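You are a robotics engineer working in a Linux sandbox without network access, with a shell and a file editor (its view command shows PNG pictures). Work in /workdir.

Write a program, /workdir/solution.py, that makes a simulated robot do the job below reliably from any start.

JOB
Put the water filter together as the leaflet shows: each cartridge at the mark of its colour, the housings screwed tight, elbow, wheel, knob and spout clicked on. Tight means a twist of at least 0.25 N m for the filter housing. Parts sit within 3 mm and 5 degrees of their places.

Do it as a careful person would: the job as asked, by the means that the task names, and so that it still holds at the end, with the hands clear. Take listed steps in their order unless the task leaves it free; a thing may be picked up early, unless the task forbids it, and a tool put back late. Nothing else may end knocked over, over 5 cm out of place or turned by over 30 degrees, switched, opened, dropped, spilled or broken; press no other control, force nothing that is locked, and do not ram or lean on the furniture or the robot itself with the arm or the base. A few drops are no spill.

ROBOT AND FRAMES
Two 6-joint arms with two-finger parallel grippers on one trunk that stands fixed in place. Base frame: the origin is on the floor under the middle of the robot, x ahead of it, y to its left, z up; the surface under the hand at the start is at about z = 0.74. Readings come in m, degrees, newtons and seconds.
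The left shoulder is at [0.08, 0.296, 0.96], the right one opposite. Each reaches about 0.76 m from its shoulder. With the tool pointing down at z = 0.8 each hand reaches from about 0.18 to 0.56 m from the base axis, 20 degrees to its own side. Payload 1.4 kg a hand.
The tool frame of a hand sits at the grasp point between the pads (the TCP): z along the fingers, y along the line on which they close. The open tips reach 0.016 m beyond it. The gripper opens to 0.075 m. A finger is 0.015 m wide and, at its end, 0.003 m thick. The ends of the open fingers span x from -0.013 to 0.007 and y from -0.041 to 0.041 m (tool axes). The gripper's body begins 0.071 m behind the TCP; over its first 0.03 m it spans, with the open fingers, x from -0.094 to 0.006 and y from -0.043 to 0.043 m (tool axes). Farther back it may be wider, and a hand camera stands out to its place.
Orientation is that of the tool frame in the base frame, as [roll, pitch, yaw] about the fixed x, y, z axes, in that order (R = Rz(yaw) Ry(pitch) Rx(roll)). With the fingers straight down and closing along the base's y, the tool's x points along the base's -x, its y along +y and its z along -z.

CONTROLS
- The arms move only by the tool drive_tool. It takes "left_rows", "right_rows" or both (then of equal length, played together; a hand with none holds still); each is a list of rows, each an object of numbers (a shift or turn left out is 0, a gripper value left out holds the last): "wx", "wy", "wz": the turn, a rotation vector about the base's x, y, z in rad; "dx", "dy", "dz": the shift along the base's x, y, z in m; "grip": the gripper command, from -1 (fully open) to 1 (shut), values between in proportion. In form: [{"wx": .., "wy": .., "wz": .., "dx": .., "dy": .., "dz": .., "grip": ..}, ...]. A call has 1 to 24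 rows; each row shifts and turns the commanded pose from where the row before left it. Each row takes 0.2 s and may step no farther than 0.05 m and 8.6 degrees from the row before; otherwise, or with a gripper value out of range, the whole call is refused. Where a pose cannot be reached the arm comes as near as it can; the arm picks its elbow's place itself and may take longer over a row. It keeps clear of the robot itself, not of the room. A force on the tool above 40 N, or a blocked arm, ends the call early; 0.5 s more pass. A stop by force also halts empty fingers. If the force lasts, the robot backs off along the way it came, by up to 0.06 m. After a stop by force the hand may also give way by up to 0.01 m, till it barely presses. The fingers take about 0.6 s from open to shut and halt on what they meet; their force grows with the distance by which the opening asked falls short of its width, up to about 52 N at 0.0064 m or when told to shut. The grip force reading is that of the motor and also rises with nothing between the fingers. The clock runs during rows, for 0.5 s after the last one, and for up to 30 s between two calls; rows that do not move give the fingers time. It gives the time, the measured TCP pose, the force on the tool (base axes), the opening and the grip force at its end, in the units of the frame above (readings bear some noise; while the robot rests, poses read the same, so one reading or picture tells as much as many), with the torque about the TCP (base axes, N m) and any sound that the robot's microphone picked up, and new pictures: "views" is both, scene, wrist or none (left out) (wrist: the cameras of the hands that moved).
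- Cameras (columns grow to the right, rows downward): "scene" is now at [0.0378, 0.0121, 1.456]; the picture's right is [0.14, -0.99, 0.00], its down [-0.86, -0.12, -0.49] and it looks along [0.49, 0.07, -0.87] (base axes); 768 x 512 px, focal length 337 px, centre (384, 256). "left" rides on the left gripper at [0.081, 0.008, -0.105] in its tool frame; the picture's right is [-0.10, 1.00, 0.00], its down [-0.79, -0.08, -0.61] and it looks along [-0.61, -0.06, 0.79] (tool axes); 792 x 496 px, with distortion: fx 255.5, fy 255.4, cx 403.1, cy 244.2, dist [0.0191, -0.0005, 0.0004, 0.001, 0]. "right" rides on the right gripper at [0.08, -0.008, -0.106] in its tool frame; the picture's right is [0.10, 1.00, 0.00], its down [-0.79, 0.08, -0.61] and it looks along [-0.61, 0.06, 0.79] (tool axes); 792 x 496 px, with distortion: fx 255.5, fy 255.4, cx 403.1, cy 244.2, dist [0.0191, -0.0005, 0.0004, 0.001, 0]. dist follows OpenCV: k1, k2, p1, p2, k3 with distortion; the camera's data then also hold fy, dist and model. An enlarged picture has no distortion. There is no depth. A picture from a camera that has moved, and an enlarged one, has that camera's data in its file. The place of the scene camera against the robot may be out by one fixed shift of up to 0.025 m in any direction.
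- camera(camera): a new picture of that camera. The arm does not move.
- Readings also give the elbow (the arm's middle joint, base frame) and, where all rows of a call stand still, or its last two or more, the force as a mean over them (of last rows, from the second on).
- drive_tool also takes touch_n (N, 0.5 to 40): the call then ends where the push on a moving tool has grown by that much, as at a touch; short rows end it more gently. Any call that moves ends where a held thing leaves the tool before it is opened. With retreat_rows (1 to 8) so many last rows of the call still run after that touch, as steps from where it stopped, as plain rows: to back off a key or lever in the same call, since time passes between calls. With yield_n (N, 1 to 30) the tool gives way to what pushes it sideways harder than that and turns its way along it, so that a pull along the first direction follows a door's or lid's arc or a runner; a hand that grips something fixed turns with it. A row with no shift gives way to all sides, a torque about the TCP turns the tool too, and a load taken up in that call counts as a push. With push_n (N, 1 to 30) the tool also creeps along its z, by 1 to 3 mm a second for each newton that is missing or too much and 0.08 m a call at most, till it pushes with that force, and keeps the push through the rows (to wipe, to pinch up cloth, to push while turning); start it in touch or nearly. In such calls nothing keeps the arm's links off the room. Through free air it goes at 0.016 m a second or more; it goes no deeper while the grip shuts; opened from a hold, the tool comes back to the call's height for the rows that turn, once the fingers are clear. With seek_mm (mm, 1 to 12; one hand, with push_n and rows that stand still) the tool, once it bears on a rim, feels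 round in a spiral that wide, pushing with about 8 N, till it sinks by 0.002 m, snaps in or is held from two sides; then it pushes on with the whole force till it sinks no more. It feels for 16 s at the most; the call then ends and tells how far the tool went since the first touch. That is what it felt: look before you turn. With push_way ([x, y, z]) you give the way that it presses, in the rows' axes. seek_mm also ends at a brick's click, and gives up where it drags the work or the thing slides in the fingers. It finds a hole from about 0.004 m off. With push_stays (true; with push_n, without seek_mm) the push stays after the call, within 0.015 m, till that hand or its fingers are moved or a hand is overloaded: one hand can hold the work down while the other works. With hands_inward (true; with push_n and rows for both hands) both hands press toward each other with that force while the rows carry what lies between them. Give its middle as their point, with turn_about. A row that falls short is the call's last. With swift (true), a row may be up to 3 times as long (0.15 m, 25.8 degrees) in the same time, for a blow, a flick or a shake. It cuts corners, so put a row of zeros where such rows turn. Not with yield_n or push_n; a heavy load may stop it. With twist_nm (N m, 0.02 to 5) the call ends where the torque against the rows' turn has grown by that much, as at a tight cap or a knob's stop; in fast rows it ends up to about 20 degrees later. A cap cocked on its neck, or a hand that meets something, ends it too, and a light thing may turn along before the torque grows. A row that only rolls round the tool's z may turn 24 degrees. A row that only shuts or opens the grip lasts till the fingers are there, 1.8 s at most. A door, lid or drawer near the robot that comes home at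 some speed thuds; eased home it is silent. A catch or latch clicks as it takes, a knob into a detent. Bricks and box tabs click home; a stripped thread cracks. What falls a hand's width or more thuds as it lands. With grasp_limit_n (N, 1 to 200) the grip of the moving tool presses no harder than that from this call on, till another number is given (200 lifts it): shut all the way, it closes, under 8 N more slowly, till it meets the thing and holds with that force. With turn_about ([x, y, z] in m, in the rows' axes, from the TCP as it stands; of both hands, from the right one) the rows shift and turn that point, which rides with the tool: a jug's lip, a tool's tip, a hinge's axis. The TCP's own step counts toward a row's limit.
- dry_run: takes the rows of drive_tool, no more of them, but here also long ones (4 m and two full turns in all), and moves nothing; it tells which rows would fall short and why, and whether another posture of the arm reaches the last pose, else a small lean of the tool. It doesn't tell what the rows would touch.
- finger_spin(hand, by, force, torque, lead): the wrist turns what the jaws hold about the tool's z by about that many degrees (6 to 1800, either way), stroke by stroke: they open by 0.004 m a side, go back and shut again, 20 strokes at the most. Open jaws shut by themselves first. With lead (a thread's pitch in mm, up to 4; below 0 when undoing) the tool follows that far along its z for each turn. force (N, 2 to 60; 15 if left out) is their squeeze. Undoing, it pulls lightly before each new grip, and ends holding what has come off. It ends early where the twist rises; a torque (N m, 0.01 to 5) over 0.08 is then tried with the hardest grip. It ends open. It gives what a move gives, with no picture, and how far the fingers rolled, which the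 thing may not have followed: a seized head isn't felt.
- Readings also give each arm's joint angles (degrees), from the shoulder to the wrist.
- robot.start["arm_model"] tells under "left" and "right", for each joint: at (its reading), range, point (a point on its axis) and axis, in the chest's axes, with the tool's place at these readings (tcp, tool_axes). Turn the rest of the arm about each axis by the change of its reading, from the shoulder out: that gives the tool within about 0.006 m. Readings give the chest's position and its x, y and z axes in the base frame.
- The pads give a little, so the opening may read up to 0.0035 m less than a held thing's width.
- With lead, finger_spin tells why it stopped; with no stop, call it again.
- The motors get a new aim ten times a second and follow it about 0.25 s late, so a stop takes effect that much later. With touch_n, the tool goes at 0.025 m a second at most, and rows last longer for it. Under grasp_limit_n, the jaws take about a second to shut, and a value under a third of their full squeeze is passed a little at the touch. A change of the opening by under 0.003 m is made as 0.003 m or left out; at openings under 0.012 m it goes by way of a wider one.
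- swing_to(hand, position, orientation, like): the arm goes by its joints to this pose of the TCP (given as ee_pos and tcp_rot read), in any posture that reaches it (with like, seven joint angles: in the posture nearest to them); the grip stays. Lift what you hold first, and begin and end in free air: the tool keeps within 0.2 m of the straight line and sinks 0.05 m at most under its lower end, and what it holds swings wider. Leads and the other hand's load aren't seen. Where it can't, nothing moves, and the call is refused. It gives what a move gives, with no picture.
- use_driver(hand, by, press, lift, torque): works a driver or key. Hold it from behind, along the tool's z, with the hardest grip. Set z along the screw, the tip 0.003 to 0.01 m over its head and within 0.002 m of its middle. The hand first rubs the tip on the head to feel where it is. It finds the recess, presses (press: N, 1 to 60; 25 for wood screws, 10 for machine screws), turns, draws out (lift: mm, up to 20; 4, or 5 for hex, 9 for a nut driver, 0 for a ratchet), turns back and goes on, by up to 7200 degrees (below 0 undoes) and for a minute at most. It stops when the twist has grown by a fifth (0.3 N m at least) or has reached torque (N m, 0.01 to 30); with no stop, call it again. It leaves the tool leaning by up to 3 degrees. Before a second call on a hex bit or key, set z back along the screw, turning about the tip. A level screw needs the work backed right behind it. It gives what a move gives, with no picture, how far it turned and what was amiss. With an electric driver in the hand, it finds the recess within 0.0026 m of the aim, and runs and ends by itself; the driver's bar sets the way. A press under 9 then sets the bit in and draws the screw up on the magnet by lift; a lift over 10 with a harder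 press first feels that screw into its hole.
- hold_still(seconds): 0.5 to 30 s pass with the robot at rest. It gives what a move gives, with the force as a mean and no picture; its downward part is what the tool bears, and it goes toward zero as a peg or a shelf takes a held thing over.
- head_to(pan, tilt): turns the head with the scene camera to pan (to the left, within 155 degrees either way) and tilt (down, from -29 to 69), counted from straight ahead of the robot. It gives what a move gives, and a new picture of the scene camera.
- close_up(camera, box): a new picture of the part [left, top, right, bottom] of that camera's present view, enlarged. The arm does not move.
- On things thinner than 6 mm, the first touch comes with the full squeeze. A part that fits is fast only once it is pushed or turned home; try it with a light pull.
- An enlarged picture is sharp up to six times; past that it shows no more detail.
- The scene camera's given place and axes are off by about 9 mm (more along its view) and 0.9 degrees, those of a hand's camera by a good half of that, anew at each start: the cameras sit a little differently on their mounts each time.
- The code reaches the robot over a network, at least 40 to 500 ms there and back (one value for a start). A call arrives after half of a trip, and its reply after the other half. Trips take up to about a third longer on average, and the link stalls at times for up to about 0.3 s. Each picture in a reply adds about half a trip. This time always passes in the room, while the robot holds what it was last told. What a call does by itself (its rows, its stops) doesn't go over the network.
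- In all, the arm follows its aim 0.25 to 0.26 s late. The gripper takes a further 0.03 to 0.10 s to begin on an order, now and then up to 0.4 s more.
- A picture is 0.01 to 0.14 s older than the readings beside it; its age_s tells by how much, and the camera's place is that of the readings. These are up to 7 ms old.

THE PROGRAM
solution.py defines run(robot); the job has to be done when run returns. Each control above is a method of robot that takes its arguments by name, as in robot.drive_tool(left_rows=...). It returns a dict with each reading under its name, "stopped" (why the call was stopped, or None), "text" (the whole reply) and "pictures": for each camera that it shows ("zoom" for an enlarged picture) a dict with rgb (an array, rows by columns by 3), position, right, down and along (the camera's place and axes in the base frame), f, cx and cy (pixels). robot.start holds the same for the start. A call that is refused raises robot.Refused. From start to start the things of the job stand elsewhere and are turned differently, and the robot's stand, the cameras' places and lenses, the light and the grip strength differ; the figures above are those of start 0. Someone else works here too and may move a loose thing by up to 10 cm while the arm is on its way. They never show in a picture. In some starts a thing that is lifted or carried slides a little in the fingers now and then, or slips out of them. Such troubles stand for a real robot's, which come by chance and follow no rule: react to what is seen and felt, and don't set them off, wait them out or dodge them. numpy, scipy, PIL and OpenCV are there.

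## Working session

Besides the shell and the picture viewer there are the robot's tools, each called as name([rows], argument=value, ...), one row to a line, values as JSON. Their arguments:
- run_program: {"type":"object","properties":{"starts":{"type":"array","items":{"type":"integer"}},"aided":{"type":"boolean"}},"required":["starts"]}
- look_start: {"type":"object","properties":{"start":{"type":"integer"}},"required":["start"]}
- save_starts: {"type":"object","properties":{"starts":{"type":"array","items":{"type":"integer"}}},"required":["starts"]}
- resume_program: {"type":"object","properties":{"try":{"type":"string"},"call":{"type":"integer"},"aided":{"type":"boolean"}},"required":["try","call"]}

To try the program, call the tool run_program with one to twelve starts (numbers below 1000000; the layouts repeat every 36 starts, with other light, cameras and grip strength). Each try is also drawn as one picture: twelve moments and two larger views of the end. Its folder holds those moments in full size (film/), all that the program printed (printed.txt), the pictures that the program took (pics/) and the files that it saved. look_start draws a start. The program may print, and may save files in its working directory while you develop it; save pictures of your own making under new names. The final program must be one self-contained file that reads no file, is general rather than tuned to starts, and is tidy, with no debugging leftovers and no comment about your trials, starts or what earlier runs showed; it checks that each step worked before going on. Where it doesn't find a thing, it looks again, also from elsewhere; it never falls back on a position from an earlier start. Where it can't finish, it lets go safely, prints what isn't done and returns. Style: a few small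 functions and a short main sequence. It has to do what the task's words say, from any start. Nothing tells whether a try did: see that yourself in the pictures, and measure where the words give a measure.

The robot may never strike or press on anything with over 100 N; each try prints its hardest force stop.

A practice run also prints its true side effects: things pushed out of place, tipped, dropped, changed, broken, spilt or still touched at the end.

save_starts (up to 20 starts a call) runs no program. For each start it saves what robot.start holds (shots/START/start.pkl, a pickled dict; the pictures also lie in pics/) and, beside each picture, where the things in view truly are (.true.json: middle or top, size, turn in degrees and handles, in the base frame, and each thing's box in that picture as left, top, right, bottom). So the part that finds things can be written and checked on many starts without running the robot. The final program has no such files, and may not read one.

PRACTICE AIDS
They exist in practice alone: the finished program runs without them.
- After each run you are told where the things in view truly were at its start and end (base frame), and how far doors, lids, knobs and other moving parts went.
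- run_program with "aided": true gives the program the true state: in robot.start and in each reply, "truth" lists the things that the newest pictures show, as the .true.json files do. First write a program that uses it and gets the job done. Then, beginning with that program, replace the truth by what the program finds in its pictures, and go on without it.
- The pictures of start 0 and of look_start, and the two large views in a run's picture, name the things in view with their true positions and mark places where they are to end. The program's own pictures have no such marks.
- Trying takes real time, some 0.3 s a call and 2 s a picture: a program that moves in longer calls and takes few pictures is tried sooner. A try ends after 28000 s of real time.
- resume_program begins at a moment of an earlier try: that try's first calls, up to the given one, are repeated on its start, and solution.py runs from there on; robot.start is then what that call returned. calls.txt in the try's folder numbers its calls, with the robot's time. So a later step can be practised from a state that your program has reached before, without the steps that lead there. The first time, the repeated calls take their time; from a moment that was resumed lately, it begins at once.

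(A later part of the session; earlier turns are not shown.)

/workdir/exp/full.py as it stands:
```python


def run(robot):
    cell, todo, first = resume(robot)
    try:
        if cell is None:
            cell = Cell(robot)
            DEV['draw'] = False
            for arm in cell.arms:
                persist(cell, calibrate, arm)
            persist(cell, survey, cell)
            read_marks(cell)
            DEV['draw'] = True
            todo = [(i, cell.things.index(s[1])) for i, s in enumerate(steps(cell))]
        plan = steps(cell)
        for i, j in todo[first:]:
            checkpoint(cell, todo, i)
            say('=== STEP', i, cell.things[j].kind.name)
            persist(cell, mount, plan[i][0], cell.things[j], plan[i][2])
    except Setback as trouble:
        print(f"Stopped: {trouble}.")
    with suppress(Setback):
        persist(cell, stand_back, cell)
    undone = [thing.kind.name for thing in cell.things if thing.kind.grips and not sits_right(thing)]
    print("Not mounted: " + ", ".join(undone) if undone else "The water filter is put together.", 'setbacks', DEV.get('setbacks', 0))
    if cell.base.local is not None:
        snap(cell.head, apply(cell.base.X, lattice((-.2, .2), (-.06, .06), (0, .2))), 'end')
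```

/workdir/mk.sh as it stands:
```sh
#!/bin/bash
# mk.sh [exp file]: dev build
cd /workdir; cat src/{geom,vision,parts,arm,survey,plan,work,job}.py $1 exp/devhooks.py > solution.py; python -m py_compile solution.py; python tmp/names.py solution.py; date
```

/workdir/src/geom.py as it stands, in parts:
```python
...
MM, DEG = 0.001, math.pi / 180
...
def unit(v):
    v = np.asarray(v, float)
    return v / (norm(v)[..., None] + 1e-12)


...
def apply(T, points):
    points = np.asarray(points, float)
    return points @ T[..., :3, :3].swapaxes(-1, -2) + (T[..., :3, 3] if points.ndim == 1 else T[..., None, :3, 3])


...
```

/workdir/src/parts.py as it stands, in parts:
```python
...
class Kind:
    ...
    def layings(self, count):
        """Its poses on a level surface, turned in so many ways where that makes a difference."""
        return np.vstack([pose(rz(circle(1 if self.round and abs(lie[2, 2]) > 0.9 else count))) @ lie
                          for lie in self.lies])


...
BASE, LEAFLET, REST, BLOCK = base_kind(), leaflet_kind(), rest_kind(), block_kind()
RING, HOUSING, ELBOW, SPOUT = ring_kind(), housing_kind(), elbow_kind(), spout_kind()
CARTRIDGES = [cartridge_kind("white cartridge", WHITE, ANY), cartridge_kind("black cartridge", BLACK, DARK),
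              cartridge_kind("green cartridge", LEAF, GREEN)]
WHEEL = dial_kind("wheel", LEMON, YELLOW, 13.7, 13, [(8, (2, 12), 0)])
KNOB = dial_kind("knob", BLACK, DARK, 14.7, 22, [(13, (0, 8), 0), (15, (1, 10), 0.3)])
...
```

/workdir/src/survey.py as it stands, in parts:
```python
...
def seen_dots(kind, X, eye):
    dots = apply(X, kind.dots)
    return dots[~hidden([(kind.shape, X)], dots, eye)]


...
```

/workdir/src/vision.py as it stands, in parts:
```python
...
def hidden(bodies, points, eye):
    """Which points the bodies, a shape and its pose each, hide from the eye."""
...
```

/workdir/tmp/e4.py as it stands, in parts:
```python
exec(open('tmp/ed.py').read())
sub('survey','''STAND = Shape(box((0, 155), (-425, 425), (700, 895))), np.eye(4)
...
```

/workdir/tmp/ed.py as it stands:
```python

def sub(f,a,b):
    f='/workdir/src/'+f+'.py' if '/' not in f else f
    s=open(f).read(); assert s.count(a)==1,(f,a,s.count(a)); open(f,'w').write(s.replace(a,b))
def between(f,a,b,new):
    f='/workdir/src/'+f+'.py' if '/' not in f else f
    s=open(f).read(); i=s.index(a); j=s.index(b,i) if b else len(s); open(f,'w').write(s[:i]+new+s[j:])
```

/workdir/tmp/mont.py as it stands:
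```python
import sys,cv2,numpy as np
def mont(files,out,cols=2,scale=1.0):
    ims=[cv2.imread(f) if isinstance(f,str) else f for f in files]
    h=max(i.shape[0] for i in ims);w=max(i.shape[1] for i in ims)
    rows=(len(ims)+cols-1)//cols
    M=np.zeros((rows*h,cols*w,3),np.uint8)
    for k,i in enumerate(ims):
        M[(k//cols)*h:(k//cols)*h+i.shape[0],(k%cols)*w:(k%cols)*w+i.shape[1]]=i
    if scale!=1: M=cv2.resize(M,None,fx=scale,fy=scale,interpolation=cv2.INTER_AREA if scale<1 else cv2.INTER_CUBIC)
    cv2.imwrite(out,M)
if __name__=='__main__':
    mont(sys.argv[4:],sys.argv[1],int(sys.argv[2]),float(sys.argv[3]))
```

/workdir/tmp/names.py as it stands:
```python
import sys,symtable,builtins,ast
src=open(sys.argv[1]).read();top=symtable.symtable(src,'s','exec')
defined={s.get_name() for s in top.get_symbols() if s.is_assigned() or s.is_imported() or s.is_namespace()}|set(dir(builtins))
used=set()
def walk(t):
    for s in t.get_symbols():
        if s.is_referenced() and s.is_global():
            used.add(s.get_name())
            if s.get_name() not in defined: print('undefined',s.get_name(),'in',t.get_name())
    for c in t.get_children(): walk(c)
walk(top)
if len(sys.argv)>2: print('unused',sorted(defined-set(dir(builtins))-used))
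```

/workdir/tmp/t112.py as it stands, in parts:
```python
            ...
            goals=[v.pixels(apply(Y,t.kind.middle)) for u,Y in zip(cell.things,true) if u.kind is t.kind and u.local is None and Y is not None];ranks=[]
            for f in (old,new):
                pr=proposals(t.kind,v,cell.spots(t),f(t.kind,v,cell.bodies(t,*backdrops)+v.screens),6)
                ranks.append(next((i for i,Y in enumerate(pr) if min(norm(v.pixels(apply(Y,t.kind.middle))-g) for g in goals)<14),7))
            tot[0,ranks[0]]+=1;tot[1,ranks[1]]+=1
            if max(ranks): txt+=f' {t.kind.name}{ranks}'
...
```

View /workdir/tmp/m.png

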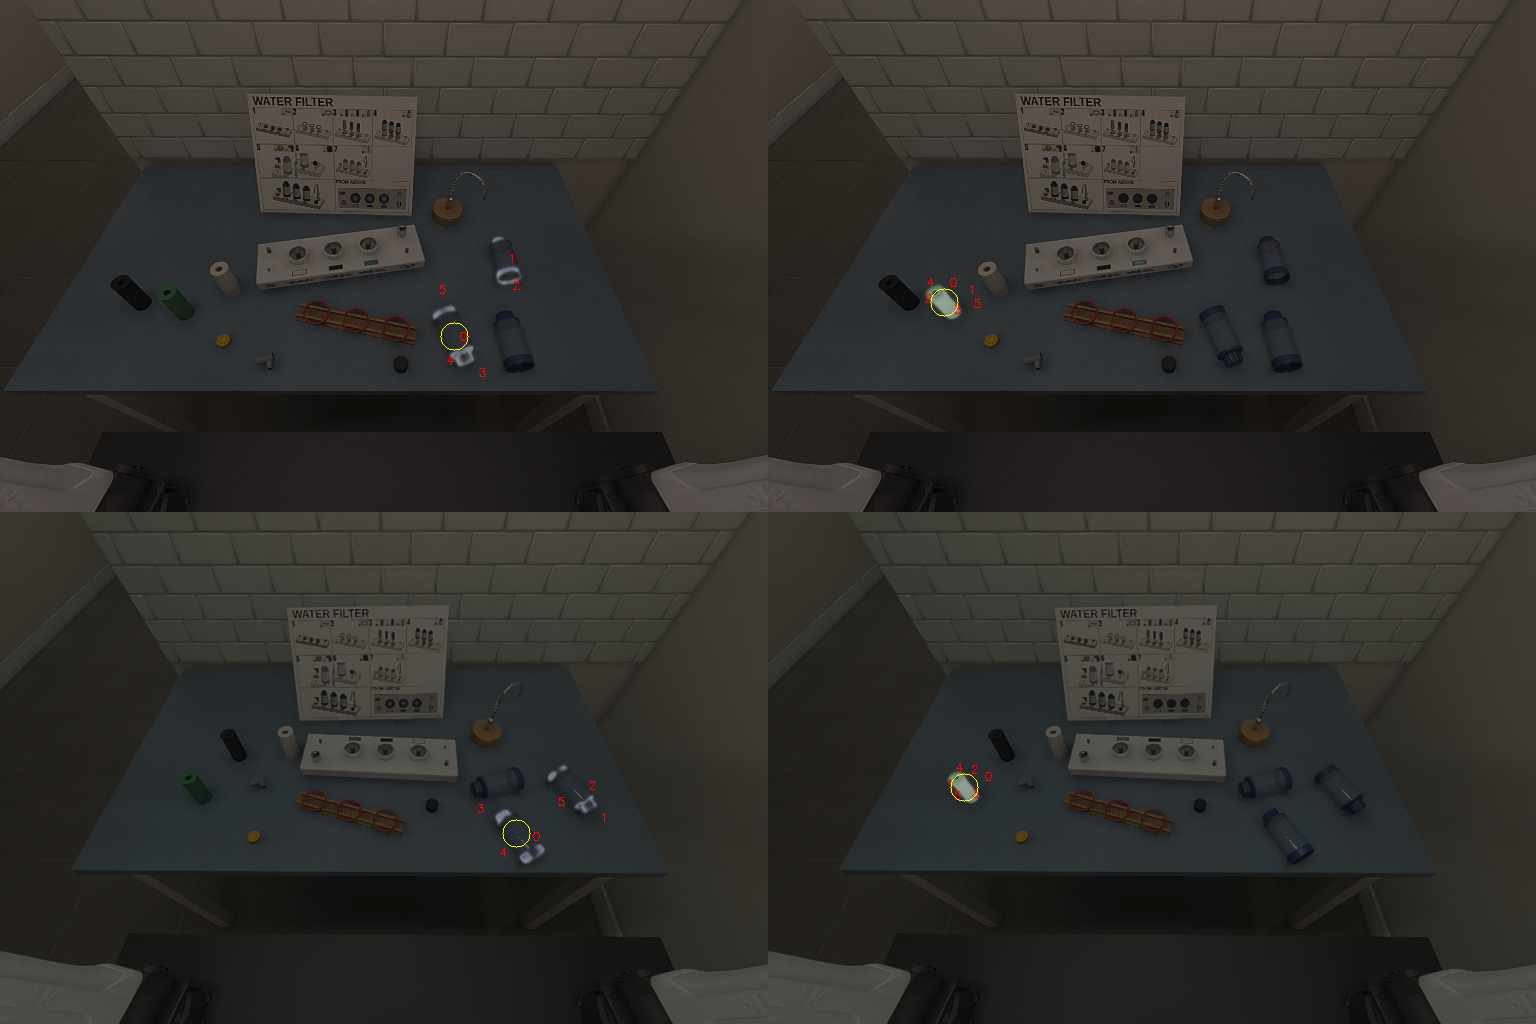

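```bash
cd /workdir && cat > tmp/t114.py <<'EOF'
exec(open('/workdir/tmp/dev.py').read())
eye=np.array([-0.4,0,0.7])
for k in (BASE,LEAFLET,REST,BLOCK,RING,HOUSING,CARTRIDGES[0],WHEEL,KNOB,ELBOW,SPOUT):
    o=[]
    for X in k.layings(4)[:6]:
        d=apply(X,k.dots);o.append((len(seen_dots(k,X,eye)),int((~hidden([(k.shape,X)],d+2*MM*unit(eye-d),eye)).sum())))
    print(k.name,len(k.dots),o)
EOF
python tmp/t114.py
```

```text
base 18 [(18, 18), (18, 18), (18, 18), (18, 18)]
leaflet 15 [(15, 15), (1, 1), (15, 15), (15, 15)]
seal rest 21 [(21, 21), (21, 21), (21, 21), (21, 21)]
spout block 16 [(13, 13)]
ring 8 [(8, 8)]
housing 32 [(20, 23), (14, 18), (8, 11), (14, 18), (20, 23), (5, 8)]
white cartridge 40 [(8, 17), (0, 12), (8, 17), (0, 12), (8, 17)]
wheel 24 [(13, 13), (13, 13), (20, 20), (13, 13), (20, 20), (13, 13)]
knob 24 [(13, 13), (13, 13), (19, 19), (13, 13), (19, 19), (13, 13)]
elbow 40 [(25, 25), (24, 24), (21, 21), (21, 21), (25, 25), (21, 21)]
spout 52 [(29, 29), (31, 31), (29, 29), (31, 31), (29, 29), (31, 31)]
```

```bash
cd /workdir && cat > tmp/e5.py <<'EOF'
exec(open('tmp/ed.py').read())
sub('survey','''    return dots[~hidden([(kind.shape, X)], dots, eye)]
''','''    return dots[~hidden([(kind.shape, X)], dots + 2 * MM * unit(eye - dots), eye)]
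''')
EOF
python tmp/e5.py; sed -i 's/for f in (old,new):/for f in (new,):/; s/tot\[0,ranks\[0\]\]+=1;tot\[1,ranks\[1\]\]+=1/tot[0,ranks[0]]+=1/' tmp/t112.py; (timeout 560 python tmp/t112.py 0 > tmp/o0.txt 2>&1 &  timeout 560 python tmp/t112.py 1 > tmp/o1.txt 2>&1; wait); cat tmp/o0.txt tmp/o1.txt | cut -c1-120
```

```text
030_start218  housing[1]
030_start220  housing[1]
030_start222  housing[3] housing[1] housing[1]
032_start230  housing[1] housing[1]
034_start242  housing[1]
034_start244  housing[1]
034_start248  housing[1]
036_start329  housing[4] housing[1] housing[1]
036_start344  housing[1]
036_start356  housing[1]
037_start362  housing[1]
037_start366  housing[3] housing[3] housing[1]
040_start500  housing[1]
040_start510  housing[1] housing[1]
041_start504  housing[1]
041_start513  housing[1]
041_start519  housing[1]
[[508  21   0   3   1   0   0   0]
 [  0   0   0   0   0   0   0   0]]
030_start217  housing[1] housing[1]
030_start221  housing[2] housing[1]
030_start223  housing[1]
030_start225  housing[2]
032_start231  housing[2] housing[2]
032_start233  housing[1] housing[1]
034_start243  housing[2] housing[1]
034_start245  knob[2]
034_start247  housing[1]
034_start249  housing[1]
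036_start341  housing[1]
036_start359  housing[2] housing[1] housing[1]
037_start365  housing[1] housing[1]
037_start367  housing[1] housing[1]
037_start379  housing[1] housing[1]
037_start413  housing[1] housing[1]
040_start501  housing[1]
040_start505  housing[1]
040_start509  housing[2] housing[1] housing[1]
040_start511  housing[1]
041_start516  housing[1]
041_start520  housing[2]
[[498  26   9   0   0   0   0   0]
 [  0   0   0   0   0   0   0   0]]
```

```bash
cd /workdir && cp solution.py final_042.py && ./mk.sh exp/full.py
```

```text
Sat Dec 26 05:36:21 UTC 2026
```

```bash
cd /workdir && ls && wc -l solution.py final_042.py && diff <(cat src/*.py | wc -l) /dev/null; ls runs | tail -5
```

```text
__pycache__
exp
final.py
final_042.py
kin.py
mk.sh
old
pics
runs
shots
solution.py
src
src_bak1
src_bak10
src_bak11
src_bak2
src_bak3
src_bak4
src_bak5
src_bak6
src_bak7
src_bak8
src_bak9
src_old_1613
start0
tmp
  2276 solution.py
  2100 final_042.py
  4376 total
1d0
< 2136
042_start1034
042_start1035
042_start1036
042_start1037
042_start1038
```

run_program(starts=[1037,1045,1046,1047,1048,1049,1050,1051,1053,1076,1077,1078])

```text
start 1037: the program ran to its end; ended at 1723 s after 1261 calls; force stops 0; side effects: none; picture: runs/043_start1037/film.png
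truly, at the start (base frame, m): filter base middle [0.468, -0.012, 0.769], turned 77.0 degrees; sealing ring middle [0.249, 0.092, 0.756], turned -91.0 degrees; sediment cartridge middle [0.473, 0.274, 0.785], turned -4.0 degrees; sealing ring middle [0.247, 0.002, 0.756], turned -91.0 degrees; carbon cartridge middle [0.396, 0.434, 0.785], turned 105.0 degrees; sealing ring middle [0.245, -0.088, 0.756], turned -91.0 degrees; mineral cartridge middle [0.278, 0.354, 0.785], turned -39.0 degrees; filter housing middle [0.392, -0.299, 0.768], turned -96.0 degrees; filter housing middle [0.245, -0.305, 0.768], turned 137.0 degrees; filter housing middle [0.361, -0.438, 0.768], turned -20.0 degrees; inlet elbow middle [0.297, 0.212, 0.749], turned -68.0 degrees; month wheel middle [0.218, 0.211, 0.746], turned -24.0 degrees; flow knob middle [0.319, -0.118, 0.751], turned 17.0 degrees; swan neck spout middle [0.503, -0.361, 0.829], turned 2.0 degrees; seal rest middle [0.247, 0.002, 0.747], turned -91.0 degrees; spout block middle [0.501, -0.319, 0.757], turned -88.0 degrees
truly, at the end (base frame, m): filter base middle [0.468, -0.013, 0.769], turned 77.0 degrees; sealing ring middle [0.482, 0.056, 0.777], turned 69.0 degrees; sediment cartridge middle [0.446, -0.111, 0.82], turned -46.0 degrees; sealing ring middle [0.465, -0.028, 0.777], turned 115.0 degrees; carbon cartridge middle [0.464, -0.027, 0.82], turned 61.0 degrees; sealing ring middle [0.445, -0.109, 0.777], turned -141.0 degrees; mineral cartridge middle [0.483, 0.055, 0.82], turned -135.0 degrees; filter housing middle [0.483, 0.056, 0.839], turned 142.0 degrees; filter housing middle [0.464, -0.027, 0.839], turned -152.0 degrees; filter housing middle [0.446, -0.11, 0.839], turned -165.0 degrees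; inlet elbow middle [0.402, -0.179, 0.792], turned 77.0 degrees; month wheel middle [0.458, -0.185, 0.782], turned -120.0 degrees; flow knob middle [0.53, 0.138, 0.786], turned 58.0 degrees; swan neck spout middle [0.51, 0.143, 0.86], turned 78.0 degrees
The water filter is put together. setbacks 1

start 1045: the program ran to its end; ended at 1784 s after 1203 calls; force stops 0; side effects: none; picture: runs/043_start1045/film.png
truly, at the start (base frame, m): filter base middle [0.595, 0.123, 0.769], turned 99.0 degrees; sealing ring middle [0.423, 0.207, 0.756], turned -94.0 degrees; sediment cartridge middle [0.402, 0.329, 0.785], turned 64.0 degrees; sealing ring middle [0.417, 0.117, 0.756], turned -94.0 degrees; carbon cartridge middle [0.606, 0.408, 0.785], turned -69.0 degrees; sealing ring middle [0.411, 0.027, 0.756], turned -94.0 degrees; mineral cartridge middle [0.359, 0.534, 0.785], turned 111.0 degrees; filter housing middle [0.419, -0.092, 0.768], turned -11.0 degrees; filter housing middle [0.314, -0.239, 0.768], turned 95.0 degrees; filter housing middle [0.465, -0.211, 0.768], turned 91.0 degrees; inlet elbow middle [0.357, 0.401, 0.749], turned 28.0 degrees; month wheel middle [0.319, 0.3, 0.746], turned -91.0 degrees; flow knob middle [0.319, 0.057, 0.751], turned 145.0 degrees; swan neck spout middle [0.586, -0.245, 0.829], turned 9.0 degrees; seal rest middle [0.417, 0.117, 0.747], turned -94.0 degrees; spout block middle [0.58, -0.204, 0.757], turned -81.0 degrees
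truly, at the end (base frame, m): filter base middle [0.595, 0.123, 0.769], turned 99.0 degrees; sealing ring middle [0.583, 0.192, 0.777], turned -96.0 degrees; sediment cartridge middle [0.61, 0.025, 0.82], turned 34.0 degrees; sealing ring middle [0.596, 0.108, 0.777], turned -106.0 degrees; carbon cartridge middle [0.597, 0.108, 0.82], turned -100.0 degrees; sealing ring middle [0.61, 0.025, 0.777], turned -107.0 degrees; mineral cartridge middle [0.583, 0.192, 0.82], turned 56.0 degrees; filter housing middle [0.584, 0.192, 0.839], turned -157.0 degrees; filter housing middle [0.611, 0.024, 0.839], turned -160.0 degrees; filter housing middle [0.597, 0.108, 0.839], turned -149.0 degrees; inlet elbow middle [0.595, -0.056, 0.792], turned 98.0 degrees; month wheel middle [0.649, -0.04, 0.782], turned -157.0 degrees; flow knob middle [0.597, 0.285, 0.786], turned -175.0 degrees; swan neck spout middle [0.577, 0.282, 0.86], turned 99.0 degrees
The water filter is put together. setbacks 0

start 1046: the program ran to its end; ended at 1729 s after 1248 calls; force stops 0; side effects: none; picture: runs/043_start1046/film.png
truly, at the start (base frame, m): filter base middle [0.534, 0.142, 0.769], turned -84.0 degrees; sealing ring middle [0.381, 0.18, 0.756], turned -88.0 degrees; sediment cartridge middle [0.497, 0.437, 0.785], turned -1.0 degrees; sealing ring middle [0.383, 0.09, 0.756], turned -88.0 degrees; carbon cartridge middle [0.616, 0.415, 0.785], turned -62.0 degrees; sealing ring middle [0.386, 0.001, 0.756], turned -88.0 degrees; mineral cartridge middle [0.445, 0.558, 0.785], turned 61.0 degrees; filter housing middle [0.485, -0.13, 0.768], turned 165.0 degrees; filter housing middle [0.325, -0.348, 0.768], turned 163.0 degrees; filter housing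 middle [0.548, -0.315, 0.768], turned 140.0 degrees; inlet elbow middle [0.359, 0.351, 0.749], turned 9.0 degrees; month wheel middle [0.401, 0.27, 0.746], turned 48.0 degrees; flow knob middle [0.317, 0.035, 0.751], turned -40.0 degrees; swan neck spout middle [0.656, -0.209, 0.829], turned 21.0 degrees; seal rest middle [0.383, 0.09, 0.747], turned -88.0 degrees; spout block middle [0.641, -0.169, 0.757], turned -69.0 degrees
truly, at the end (base frame, m): filter base middle [0.534, 0.142, 0.769], turned -84.0 degrees; sealing ring middle [0.524, 0.241, 0.777], turned -95.0 degrees; sediment cartridge middle [0.524, 0.242, 0.82], turned -24.0 degrees; sealing ring middle [0.532, 0.157, 0.777], turned -110.0 degrees; carbon cartridge middle [0.532, 0.157, 0.82], turned -95.0 degrees; sealing ring middle [0.541, 0.073, 0.777], turned -110.0 degrees; mineral cartridge middle [0.54, 0.073, 0.82], turned 6.0 degrees; filter housing middle [0.524, 0.242, 0.839], turned 94.0 degrees; filter housing middle [0.541, 0.073, 0.839], turned -148.0 degrees; filter housing middle [0.533, 0.157, 0.839], turned 4.0 degrees; inlet elbow middle [0.545, 0.321, 0.792], turned -84.0 degrees; month wheel middle [0.49, 0.309, 0.782], turned 85.0 degrees; flow knob middle [0.522, -0.02, 0.786], turned -63.0 degrees; swan neck spout middle [0.542, -0.018, 0.86], turned -84.0 degrees
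The water filter is put together. setbacks 1

start 1047: the program ran to its end; ended at 2019 s after 1258 calls; force stops 0; side effects: none; picture: runs/043_start1047/film.png
truly, at the start (base frame, m): filter base middle [0.534, -0.054, 0.769], turned -90.0 degrees; sealing ring middle [0.321, 0.057, 0.756], turned -102.0 degrees; sediment cartridge middle [0.398, 0.162, 0.785], turned -159.0 degrees; sealing ring middle [0.303, -0.031, 0.756], turned -102.0 degrees; carbon cartridge middle [0.658, 0.319, 0.785], turned 18.0 degrees; sealing ring middle [0.285, -0.119, 0.756], turned -102.0 degrees; mineral cartridge middle [0.434, 0.369, 0.785], turned 78.0 degrees; filter housing middle [0.475, -0.373, 0.768], turned 94.0 degrees; filter housing middle [0.256, -0.481, 0.768], turned 69.0 degrees; filter housing middle [0.5, -0.515, 0.768], turned -9.0 degrees; inlet elbow middle [0.435, 0.301, 0.749], turned 80.0 degrees; month wheel middle [0.381, 0.269, 0.746], turned -148.0 degrees; flow knob middle [0.314, -0.235, 0.751], turned -50.0 degrees; swan neck spout middle [0.617, -0.413, 0.829], turned 25.0 degrees; seal rest middle [0.303, -0.031, 0.747], turned -102.0 degrees; spout block middle [0.599, -0.374, 0.757], turned -65.0 degrees
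truly, at the end (base frame, m): filter base middle [0.533, -0.054, 0.769], turned -90.0 degrees; sealing ring middle [0.533, 0.046, 0.777], turned -127.0 degrees; sediment cartridge middle [0.533, 0.046, 0.82], turned -166.0 degrees; sealing ring middle [0.533, -0.039, 0.777], turned -139.0 degrees; carbon cartridge middle [0.533, -0.039, 0.82], turned -20.0 degrees; sealing ring middle [0.534, -0.124, 0.777], turned -58.0 degrees; mineral cartridge middle [0.533, -0.124, 0.82], turned 22.0 degrees; filter housing middle [0.534, 0.046, 0.839], turned -163.0 degrees; filter housing middle [0.533, -0.124, 0.839], turned -169.0 degrees; filter housing middle [0.533, -0.039, 0.839], turned -164.0 degrees; inlet elbow middle [0.562, 0.123, 0.792], turned -90.0 degrees; month wheel middle [0.506, 0.116, 0.782], turned -75.0 degrees; flow knob middle [0.505, -0.214, 0.786], turned -70.0 degrees; swan neck spout middle [0.525, -0.214, 0.86], turned -91.0 degrees
The water filter is put together. setbacks 0

start 1048: the program ran to its end; ended at 1633 s after 1195 calls; force stops 0; side effects: none; picture: runs/043_start1048/film.png
truly, at the start (base frame, m): filter base middle [0.487, 0.159, 0.769], turned -94.0 degrees; sealing ring middle [0.243, 0.209, 0.756], turned -92.0 degrees; sediment cartridge middle [0.466, 0.428, 0.785], turned -130.0 degrees; sealing ring middle [0.24, 0.119, 0.756], turned -92.0 degrees; carbon cartridge middle [0.364, 0.493, 0.785], turned 157.0 degrees; sealing ring middle [0.237, 0.029, 0.756], turned -92.0 degrees; mineral cartridge middle [0.366, 0.568, 0.785], turned -3.0 degrees; filter housing middle [0.368, -0.03, 0.8], turned -95.0 degrees; filter housing middle [0.271, -0.291, 0.768], turned -176.0 degrees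; filter housing middle [0.275, -0.171, 0.768], turned 149.0 degrees; inlet elbow middle [0.35, 0.271, 0.749], turned -138.0 degrees; month wheel middle [0.324, 0.372, 0.746], turned -90.0 degrees; flow knob middle [0.293, -0.066, 0.751], turned -48.0 degrees; swan neck spout middle [0.547, -0.218, 0.829], turned 36.0 degrees; seal rest middle [0.24, 0.119, 0.747], turned -92.0 degrees; spout block middle [0.523, -0.184, 0.757], turned -54.0 degrees
truly, at the end (base frame, m): filter base middle [0.487, 0.159, 0.769], turned -94.0 degrees; sealing ring middle [0.492, 0.258, 0.777], turned 2.0 degrees; sediment cartridge middle [0.493, 0.258, 0.82], turned -154.0 degrees; sealing ring middle [0.488, 0.174, 0.777], turned -44.0 degrees; carbon cartridge middle [0.488, 0.174, 0.82], turned 115.0 degrees; sealing ring middle [0.482, 0.089, 0.777], turned 40.0 degrees; mineral cartridge middle [0.482, 0.089, 0.82], turned -84.0 degrees; filter housing middle [0.493, 0.258, 0.839], turned -58.0 degrees; filter housing middle [0.483, 0.089, 0.839], turned -149.0 degrees; filter housing middle [0.488, 0.174, 0.839], turned -146.0 degrees; inlet elbow middle [0.526, 0.334, 0.792], turned -93.0 degrees; month wheel middle [0.47, 0.33, 0.782], turned -49.0 degrees; flow knob middle [0.449, 0.001, 0.786], turned -31.0 degrees; swan neck spout middle [0.469, 0.0, 0.86], turned -94.0 degrees
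The water filter is put together. setbacks 0

start 1049: the program ran to its end; ended at 2252 s after 1488 calls; force stops 0; side effects: none; picture: runs/043_start1049/film.png
truly, at the start (base frame, m): filter base middle [0.591, -0.002, 0.769], turned -75.0 degrees; sealing ring middle [0.407, 0.125, 0.756], turned -92.0 degrees; sediment cartridge middle [0.698, 0.33, 0.785], turned -166.0 degrees; sealing ring middle [0.404, 0.035, 0.756], turned -92.0 degrees; carbon cartridge middle [0.688, 0.443, 0.785], turned -141.0 degrees; sealing ring middle [0.4, -0.055, 0.756], turned -92.0 degrees; mineral cartridge middle [0.478, 0.399, 0.785], turned -86.0 degrees; filter housing middle [0.542, -0.295, 0.8], turned -87.0 degrees; filter housing middle [0.38, -0.418, 0.768], turned -161.0 degrees; filter housing middle [0.51, -0.431, 0.768], turned -70.0 degrees; inlet elbow middle [0.65, 0.269, 0.749], turned -35.0 degrees; month wheel middle [0.436, 0.317, 0.746], turned 10.0 degrees; flow knob middle [0.397, -0.254, 0.751], turned -50.0 degrees; swan neck spout middle [0.646, -0.32, 0.829], turned -36.0 degrees
truly, at the end (base frame, m): filter base middle [0.597, -0.001, 0.769], turned -74.0 degrees; sealing ring middle [0.569, 0.096, 0.777], turned -114.0 degrees; sediment cartridge middle [0.568, 0.095, 0.82], turned 168.0 degrees; sealing ring middle [0.592, 0.013, 0.777], turned -111.0 degrees; carbon cartridge middle [0.592, 0.014, 0.82], turned -180.0 degrees; sealing ring middle [0.615, -0.067, 0.777], turned -71.0 degrees; mineral cartridge middle [0.616, -0.068, 0.82], turned -131.0 degrees; filter housing middle [0.569, 0.095, 0.839], turned -67.0 degrees; filter housing middle [0.616, -0.068, 0.839], turned -167.0 degrees; filter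 housing middle [0.592, 0.014, 0.839], turned -176.0 degrees; inlet elbow middle [0.574, 0.177, 0.792], turned -74.0 degrees; month wheel middle [0.522, 0.155, 0.782], turned 91.0 degrees; flow knob middle [0.615, -0.162, 0.786], turned -41.0 degrees; swan neck spout middle [0.634, -0.157, 0.86], turned -73.0 degrees
The water filter is put together. setbacks 2

start 1050: the program ran to its end; ended at 1906 s after 1227 calls; force stops 0; side effects: none; picture: runs/043_start1050/film.png
truly, at the start (base frame, m): filter base middle [0.567, 0.006, 0.769], turned 85.0 degrees; sealing ring middle [0.377, 0.051, 0.756], turned -85.0 degrees; sediment cartridge middle [0.733, 0.173, 0.785], turned -127.0 degrees; sealing ring middle [0.385, -0.039, 0.756], turned -85.0 degrees; carbon cartridge middle [0.684, 0.353, 0.785], turned 49.0 degrees; sealing ring middle [0.393, -0.129, 0.756], turned -85.0 degrees; mineral cartridge middle [0.462, 0.311, 0.785], turned -146.0 degrees; filter housing middle [0.647, -0.254, 0.8], turned -94.0 degrees; filter housing middle [0.363, -0.488, 0.768], turned -62.0 degrees; filter housing middle [0.469, -0.555, 0.768], turned 104.0 degrees; inlet elbow middle [0.59, 0.298, 0.749], turned 162.0 degrees; month wheel middle [0.406, 0.141, 0.746], turned 159.0 degrees; flow knob middle [0.361, -0.267, 0.751], turned -81.0 degrees; swan neck spout middle [0.63, -0.386, 0.829], turned 6.0 degrees; seal rest middle [0.385, -0.039, 0.747], turned -85.0 degrees
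truly, at the end (base frame, m): filter base middle [0.567, 0.006, 0.769], turned 85.0 degrees; sealing ring middle [0.573, 0.075, 0.777], turned -109.0 degrees; sediment cartridge middle [0.558, -0.094, 0.82], turned -133.0 degrees; sealing ring middle [0.566, -0.01, 0.777], turned -61.0 degrees; carbon cartridge middle [0.565, -0.009, 0.82], turned 19.0 degrees; sealing ring middle [0.558, -0.095, 0.777], turned -70.0 degrees; mineral cartridge middle [0.573, 0.075, 0.82], turned -175.0 degrees; filter housing middle [0.573, 0.075, 0.839], turned -71.0 degrees; filter housing middle [0.565, -0.009, 0.839], turned 170.0 degrees; filter housing middle [0.558, -0.094, 0.839], turned -97.0 degrees; inlet elbow middle [0.523, -0.168, 0.792], turned 84.0 degrees; month wheel middle [0.579, -0.166, 0.782], turned 179.0 degrees; flow knob middle [0.609, 0.163, 0.786], turned -31.0 degrees; swan neck spout middle [0.589, 0.164, 0.86], turned 85.0 degrees
The water filter is put together. setbacks 0

start 1051: the program ran to its end; ended at 1804 s after 1161 calls; force stops 0; side effects: none; picture: runs/043_start1051/film.png
truly, at the start (base frame, m): filter base middle [0.56, -0.023, 0.769], turned 87.0 degrees; sealing ring middle [0.373, 0.073, 0.756], turned -96.0 degrees; sediment cartridge middle [0.589, 0.25, 0.785], turned -45.0 degrees; sealing ring middle [0.364, -0.017, 0.756], turned -96.0 degrees; carbon cartridge middle [0.609, 0.385, 0.785], turned 173.0 degrees; sealing ring middle [0.354, -0.106, 0.756], turned -96.0 degrees; mineral cartridge middle [0.508, 0.267, 0.785], turned -164.0 degrees; filter housing middle [0.408, -0.269, 0.768], turned -39.0 degrees; filter housing middle [0.285, -0.438, 0.768], turned -30.0 degrees; filter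 housing middle [0.455, -0.414, 0.768], turned -7.0 degrees; inlet elbow middle [0.406, 0.164, 0.749], turned 85.0 degrees; month wheel middle [0.257, 0.235, 0.746], turned -152.0 degrees; flow knob middle [0.273, -0.147, 0.751], turned 32.0 degrees; swan neck spout middle [0.606, -0.359, 0.829], turned 15.0 degrees; seal rest middle [0.364, -0.017, 0.747], turned -96.0 degrees; spout block middle [0.595, -0.318, 0.757], turned -75.0 degrees
truly, at the end (base frame, m): filter base middle [0.56, -0.023, 0.769], turned 87.0 degrees; sealing ring middle [0.563, 0.047, 0.777], turned -113.0 degrees; sediment cartridge middle [0.555, -0.123, 0.82], turned -77.0 degrees; sealing ring middle [0.559, -0.038, 0.777], turned -68.0 degrees; carbon cartridge middle [0.56, -0.038, 0.82], turned 130.0 degrees; sealing ring middle [0.555, -0.122, 0.777], turned -77.0 degrees; mineral cartridge middle [0.563, 0.047, 0.82], turned 172.0 degrees; filter housing middle [0.563, 0.047, 0.839], turned -166.0 degrees; filter housing middle [0.555, -0.123, 0.839], turned -172.0 degrees; filter housing middle [0.559, -0.038, 0.839], turned -14.0 degrees; inlet elbow middle [0.524, -0.199, 0.792], turned 87.0 degrees; month wheel middle [0.58, -0.194, 0.782], turned -148.0 degrees; flow knob middle [0.595, 0.136, 0.786], turned 81.0 degrees; swan neck spout middle [0.575, 0.137, 0.86], turned 87.0 degrees
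The water filter is put together. setbacks 1

start 1053: the program ran to its end; ended at 1706 s after 1200 calls; force stops 0; side effects: none; picture: runs/043_start1053/film.png
truly, at the start (base frame, m): filter base middle [0.55, 0.118, 0.769], turned 74.0 degrees; sealing ring middle [0.361, 0.193, 0.756], turned -89.0 degrees; sediment cartridge middle [0.627, 0.376, 0.785], turned -123.0 degrees; sealing ring middle [0.363, 0.103, 0.756], turned -89.0 degrees; carbon cartridge middle [0.565, 0.435, 0.785], turned 1.0 degrees; sealing ring middle [0.365, 0.013, 0.756], turned -89.0 degrees; mineral cartridge middle [0.497, 0.545, 0.785], turned 140.0 degrees; filter housing middle [0.354, -0.13, 0.768], turned 105.0 degrees; filter housing middle [0.351, -0.284, 0.768], turned -72.0 degrees; filter housing middle [0.499, -0.268, 0.8], turned -96.0 degrees; inlet elbow middle [0.431, 0.464, 0.749], turned 160.0 degrees; month wheel middle [0.327, 0.319, 0.746], turned -59.0 degrees; flow knob middle [0.298, -0.003, 0.751], turned -2.0 degrees; swan neck spout middle [0.678, -0.205, 0.829], turned 31.0 degrees; seal rest middle [0.363, 0.103, 0.747], turned -89.0 degrees
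truly, at the end (base frame, m): filter base middle [0.55, 0.118, 0.769], turned 74.0 degrees; sealing ring middle [0.569, 0.184, 0.777], turned -102.0 degrees; sediment cartridge middle [0.523, 0.022, 0.82], turned -179.0 degrees; sealing ring middle [0.545, 0.104, 0.777], turned -116.0 degrees; carbon cartridge middle [0.546, 0.103, 0.82], turned -37.0 degrees; sealing ring middle [0.522, 0.021, 0.777], turned -116.0 degrees; mineral cartridge middle [0.569, 0.185, 0.82], turned 99.0 degrees; filter housing middle [0.569, 0.185, 0.839], turned 94.0 degrees; filter housing middle [0.546, 0.104, 0.839], turned -150.0 degrees; filter housing middle [0.523, 0.022, 0.839], turned -74.0 degrees; inlet elbow middle [0.474, -0.045, 0.792], turned 73.0 degrees; month wheel middle [0.53, -0.053, 0.782], turned -13.0 degrees; flow knob middle [0.621, 0.264, 0.786], turned 36.0 degrees; swan neck spout middle [0.601, 0.27, 0.86], turned 74.0 degrees
The water filter is put together. setbacks 0

start 1076: the program ran to its end; ended at 2318 s after 1585 calls; force stops 0; side effects: none; picture: runs/043_start1076/film.png
truly, at the start (base frame, m): filter base middle [0.62, 0.054, 0.769], turned 84.0 degrees; sealing ring middle [0.469, 0.072, 0.756], turned -84.0 degrees; sediment cartridge middle [0.626, 0.365, 0.785], turned -110.0 degrees; sealing ring middle [0.478, -0.017, 0.756], turned -84.0 degrees; carbon cartridge middle [0.657, 0.471, 0.785], turned 108.0 degrees; sealing ring middle [0.487, -0.107, 0.756], turned -84.0 degrees; mineral cartridge middle [0.527, 0.335, 0.785], turned 100.0 degrees; filter housing middle [0.627, -0.212, 0.8], turned -77.0 degrees; filter housing middle [0.407, -0.329, 0.768], turned 169.0 degrees; filter housing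 middle [0.525, -0.353, 0.768], turned 34.0 degrees; inlet elbow middle [0.491, 0.206, 0.749], turned 128.0 degrees; month wheel middle [0.481, 0.278, 0.746], turned -151.0 degrees; flow knob middle [0.336, -0.155, 0.751], turned -115.0 degrees; swan neck spout middle [0.73, -0.299, 0.829], turned 9.0 degrees
truly, at the end (base frame, m): filter base middle [0.619, 0.054, 0.769], turned 85.0 degrees; sealing ring middle [0.625, 0.124, 0.777], turned -102.0 degrees; sediment cartridge middle [0.61, -0.046, 0.82], turned -137.0 degrees; sealing ring middle [0.617, 0.038, 0.777], turned -102.0 degrees; carbon cartridge middle [0.618, 0.039, 0.82], turned 66.0 degrees; sealing ring middle [0.61, -0.047, 0.777], turned -65.0 degrees; mineral cartridge middle [0.625, 0.123, 0.82], turned 77.0 degrees; filter housing middle [0.625, 0.123, 0.839], turned -29.0 degrees; filter housing middle [0.61, -0.046, 0.839], turned -82.0 degrees; filter housing middle [0.617, 0.039, 0.839], turned 163.0 degrees; inlet elbow middle [0.575, -0.121, 0.792], turned 84.0 degrees; month wheel middle [0.632, -0.118, 0.782], turned -163.0 degrees; flow knob middle [0.661, 0.21, 0.786], turned -63.0 degrees; swan neck spout middle [0.64, 0.211, 0.86], turned 83.0 degrees
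The water filter is put together. setbacks 3

start 1077: the program ran to its end; ended at 1822 s after 1328 calls; force stops 0; side effects: none; picture: runs/043_start1077/film.png
truly, at the start (base frame, m): filter base middle [0.611, 0.028, 0.769], turned 87.0 degrees; sealing ring middle [0.478, 0.185, 0.756], turned -107.0 degrees; sediment cartridge middle [0.636, 0.266, 0.785], turned -95.0 degrees; sealing ring middle [0.452, 0.099, 0.756], turned -107.0 degrees; carbon cartridge middle [0.627, 0.409, 0.785], turned -48.0 degrees; sealing ring middle [0.426, 0.013, 0.756], turned -107.0 degrees; mineral cartridge middle [0.494, 0.464, 0.785], turned 47.0 degrees; filter housing middle [0.521, -0.257, 0.768], turned 107.0 degrees; filter housing middle [0.387, -0.28, 0.768], turned 26.0 degrees; filter housing middle [0.503, -0.441, 0.768], turned -155.0 degrees; inlet elbow middle [0.533, 0.336, 0.749], turned 35.0 degrees; month wheel middle [0.386, 0.312, 0.746], turned 145.0 degrees; flow knob middle [0.47, -0.099, 0.751], turned 9.0 degrees; swan neck spout middle [0.72, -0.301, 0.829], turned 32.0 degrees
truly, at the end (base frame, m): filter base middle [0.612, 0.028, 0.769], turned 87.0 degrees; sealing ring middle [0.615, 0.099, 0.777], turned -113.0 degrees; sediment cartridge middle [0.606, -0.071, 0.82], turned -119.0 degrees; sealing ring middle [0.611, 0.013, 0.777], turned -113.0 degrees; carbon cartridge middle [0.61, 0.014, 0.82], turned -88.0 degrees; sealing ring middle [0.607, -0.072, 0.777], turned -137.0 degrees; mineral cartridge middle [0.615, 0.099, 0.82], turned 7.0 degrees; filter housing middle [0.611, 0.013, 0.839], turned -146.0 degrees; filter housing middle [0.616, 0.098, 0.839], turned -154.0 degrees; filter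 housing middle [0.606, -0.071, 0.839], turned 119.0 degrees; inlet elbow middle [0.574, -0.147, 0.792], turned 86.0 degrees; month wheel middle [0.63, -0.143, 0.782], turned 129.0 degrees; flow knob middle [0.649, 0.187, 0.786], turned 43.0 degrees; swan neck spout middle [0.628, 0.188, 0.86], turned 88.0 degrees
The water filter is put together. setbacks 0

start 1078: the program ran to its end; ended at 1766 s after 1231 calls; force stops 0; side effects: none; picture: runs/043_start1078/film.png
truly, at the start (base frame, m): filter base middle [0.494, 0.079, 0.769], turned -87.0 degrees; sealing ring middle [0.285, 0.205, 0.756], turned -80.0 degrees; sediment cartridge middle [0.557, 0.333, 0.785], turned -157.0 degrees; sealing ring middle [0.302, 0.117, 0.756], turned -80.0 degrees; carbon cartridge middle [0.647, 0.38, 0.785], turned 109.0 degrees; sealing ring middle [0.318, 0.028, 0.756], turned -80.0 degrees; mineral cartridge middle [0.415, 0.419, 0.785], turned 154.0 degrees; filter housing middle [0.341, -0.168, 0.768], turned -23.0 degrees; filter housing middle [0.244, -0.296, 0.768], turned 151.0 degrees; filter housing middle [0.391, -0.393, 0.768], turned 85.0 degrees; inlet elbow middle [0.384, 0.345, 0.749], turned 120.0 degrees; month wheel middle [0.233, 0.344, 0.746], turned -35.0 degrees; flow knob middle [0.22, -0.197, 0.751], turned -116.0 degrees; swan neck spout middle [0.528, -0.229, 0.829], turned -10.0 degrees; seal rest middle [0.302, 0.117, 0.747], turned -80.0 degrees; spout block middle [0.535, -0.188, 0.757], turned -100.0 degrees
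truly, at the end (base frame, m): filter base middle [0.494, 0.079, 0.769], turned -87.0 degrees; sealing ring middle [0.489, 0.179, 0.777], turned -141.0 degrees; sediment cartridge middle [0.489, 0.179, 0.82], turned -176.0 degrees; sealing ring middle [0.494, 0.094, 0.777], turned -129.0 degrees; carbon cartridge middle [0.494, 0.094, 0.82], turned 81.0 degrees; sealing ring middle [0.497, 0.008, 0.777], turned -36.0 degrees; mineral cartridge middle [0.498, 0.009, 0.82], turned 104.0 degrees; filter housing middle [0.489, 0.179, 0.839], turned -172.0 degrees; filter housing middle [0.493, 0.094, 0.839], turned -141.0 degrees; filter housing middle [0.497, 0.009, 0.839], turned -152.0 degrees; inlet elbow middle [0.513, 0.257, 0.792], turned -87.0 degrees; month wheel middle [0.458, 0.247, 0.782], turned 42.0 degrees; flow knob middle [0.474, -0.082, 0.786], turned -41.0 degrees; swan neck spout middle [0.494, -0.081, 0.86], turned -88.0 degrees
The water filter is put together. setbacks 1
```

```bash
cd /workdir; for r in runs/043_start*; do echo "== $r"; grep -h "SETBACK\|gone\|push down" $r/log.txt | cut -c1-220; done
```

```text
== runs/043_start1037
[2 10s] gone [] [] ['base', 'leaflet', 'seal rest', 'spout block', 'ring', 'ring', 'ring', 'housing', 'housing', 'housing', 'white cartridge', 'black cartridge', 'green cartridge', 'wheel', 'knob', 'spout', 'elbow']
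[134 146s] push down right h28 l10 [-0.05  1.   -0.  ] [-1.18 24.62 21.88]
[978 1313s] SETBACK Setback('the wheel is not where it was') ['persist', 'mount', 'plug', 'fetch', 'pick', 'take', 'approach', 'look']
[995 1330s] gone ['wheel'] ['wheel'] []
== runs/043_start1045
[2 9s] gone [] [] ['base', 'leaflet', 'seal rest', 'spout block', 'ring', 'ring', 'ring', 'housing', 'housing', 'housing', 'white cartridge', 'black cartridge', 'green cartridge', 'wheel', 'knob', 'spout', 'elbow']
== runs/043_start1046
[3 11s] gone [] [] ['base', 'leaflet', 'seal rest', 'spout block', 'ring', 'ring', 'ring', 'housing', 'housing', 'housing', 'white cartridge', 'black cartridge', 'green cartridge', 'wheel', 'knob', 'spout', 'elbow']
[543 609s] SETBACK Setback('the right arm was stopped: stopped in row 6 (right hand): the held thing left the tool; the commanded pose is now the measured one') ['persist', 'mount', 'screw', 'stand', 'fetch', 'set_down',
[557 616s] gone [] [] ['housing']
== runs/043_start1047
[3 12s] gone [] [] ['base', 'leaflet', 'seal rest', 'spout block', 'ring', 'ring', 'ring', 'housing', 'housing', 'housing', 'white cartridge', 'black cartridge', 'green cartridge', 'wheel', 'knob', 'spout', 'elbow']
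[175 221s] push down right h30 l30 [-0.88 -0.48 -0.  ] [-22.12 -12.03  21.55]
[192 241s] push down right h30 l20 [-0.65 -0.76 -0.  ] [-16.77 -19.61  19.43]
[249 300s] push down left h-35 l20 [ 0.43 -0.9  -0.  ] [ 11.67 -24.3   17.92]
== runs/043_start1048
[3 12s] gone [] [] ['base', 'leaflet', 'seal rest', 'spout block', 'ring', 'ring', 'ring', 'housing', 'housing', 'housing', 'white cartridge', 'black cartridge', 'green cartridge', 'wheel', 'knob', 'spout', 'elbow']
[174 183s] push down left h-13 l10 [-0.99  0.12 -0.  ] [-23.25   2.65  23.65]
== runs/043_start1049
[2 9s] gone [] [] ['base', 'leaflet', 'seal rest', 'spout block', 'ring', 'ring', 'ring', 'housing', 'housing', 'housing', 'white cartridge', 'black cartridge', 'green cartridge', 'wheel', 'knob', 'spout', 'elbow']
[171 195s] push down right h29 l40 [ 0.92 -0.39 -0.  ] [22.44 -9.54 21.95]
[1298 1867s] SETBACK Setback('the spout has clicked on askew') ['persist', 'mount']
[1398 2069s] SETBACK Setback('the spout does not sit fast') ['persist', 'mount', 'plug']
[1412 2084s] gone ['spout block'] ['spout block'] []
== runs/043_start1050
[2 10s] gone [] [] ['base', 'leaflet', 'seal rest', 'spout block', 'ring', 'ring', 'ring', 'housing', 'housing', 'housing', 'white cartridge', 'black cartridge', 'green cartridge', 'wheel', 'knob', 'spout', 'elbow']
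[217 256s] push down left h-24 l30 [-0.96  0.27 -0.  ] [-24.25   6.65  21.7 ]
== runs/043_start1051
[2 10s] gone [] [] ['base', 'leaflet', 'seal rest', 'spout block', 'ring', 'ring', 'ring', 'housing', 'housing', 'housing', 'white cartridge', 'black cartridge', 'green cartridge', 'wheel', 'knob', 'spout', 'elbow']
[539 730s] SETBACK Setback('the housing is not where it was') ['persist', 'mount', 'screw', 'stand', 'fetch', 'pick', 'take', 'approach', 'look']
[553 736s] gone ['housing'] ['housing'] []
== runs/043_start1053
[3 11s] gone [] [] ['base', 'leaflet', 'seal rest', 'spout block', 'ring', 'ring', 'ring', 'housing', 'housing', 'housing', 'white cartridge', 'black cartridge', 'green cartridge', 'wheel', 'knob', 'spout', 'elbow']
== runs/043_start1076
[2 9s] gone [] [] ['base', 'leaflet', 'seal rest', 'spout block', 'ring', 'ring', 'ring', 'housing', 'housing', 'housing', 'white cartridge', 'black cartridge', 'green cartridge', 'wheel', 'knob', 'spout', 'elbow']
[213 229s] push down left h-16 l40 [ 0.55 -0.83 -0.  ] [ 14.04 -21.15  21.57]
[229 245s] push down left h-16 l40 [ 0.9  -0.43 -0.  ] [ 23.71 -11.25  19.02]
[1381 1959s] SETBACK Setback('the spout does not sit fast') ['persist', 'mount', 'plug']
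[1449 2076s] SETBACK Setback('the spout does not sit fast') ['persist', 'mount', 'plug']
[1514 2186s] SETBACK Setback('the spout does not sit fast') ['persist', 'mount', 'plug']
== runs/043_start1077
[2 9s] gone [] [] ['base', 'leaflet', 'seal rest', 'spout block', 'ring', 'ring', 'ring', 'housing', 'housing', 'housing', 'white cartridge', 'black cartridge', 'green cartridge', 'wheel', 'knob', 'spout', 'elbow']
[212 223s] push down left h-18 l40 [ 0.86 -0.51 -0.  ] [ 21.35 -12.78  21.75]
[231 240s] push down left h-18 l40 [ 0.99 -0.17 -0.  ] [25.4  -4.37 19.69]
[1151 1507s] gone ['spout'] [] []
== runs/043_start1078
[2 11s] gone [] [] ['base', 'leaflet', 'seal rest', 'spout block', 'ring', 'ring', 'ring', 'housing', 'housing', 'housing', 'white cartridge', 'black cartridge', 'green cartridge', 'wheel', 'knob', 'spout', 'elbow']
[126 144s] push down right h34 l20 [ 1.   -0.06 -0.  ] [25.51 -1.42 19.58]
[982 1361s] SETBACK Setback('the wheel is not where it was') ['persist', 'mount', 'plug', 'fetch', 'pick', 'take', 'approach', 'look']
[994 1367s] gone ['wheel'] ['wheel'] []
```

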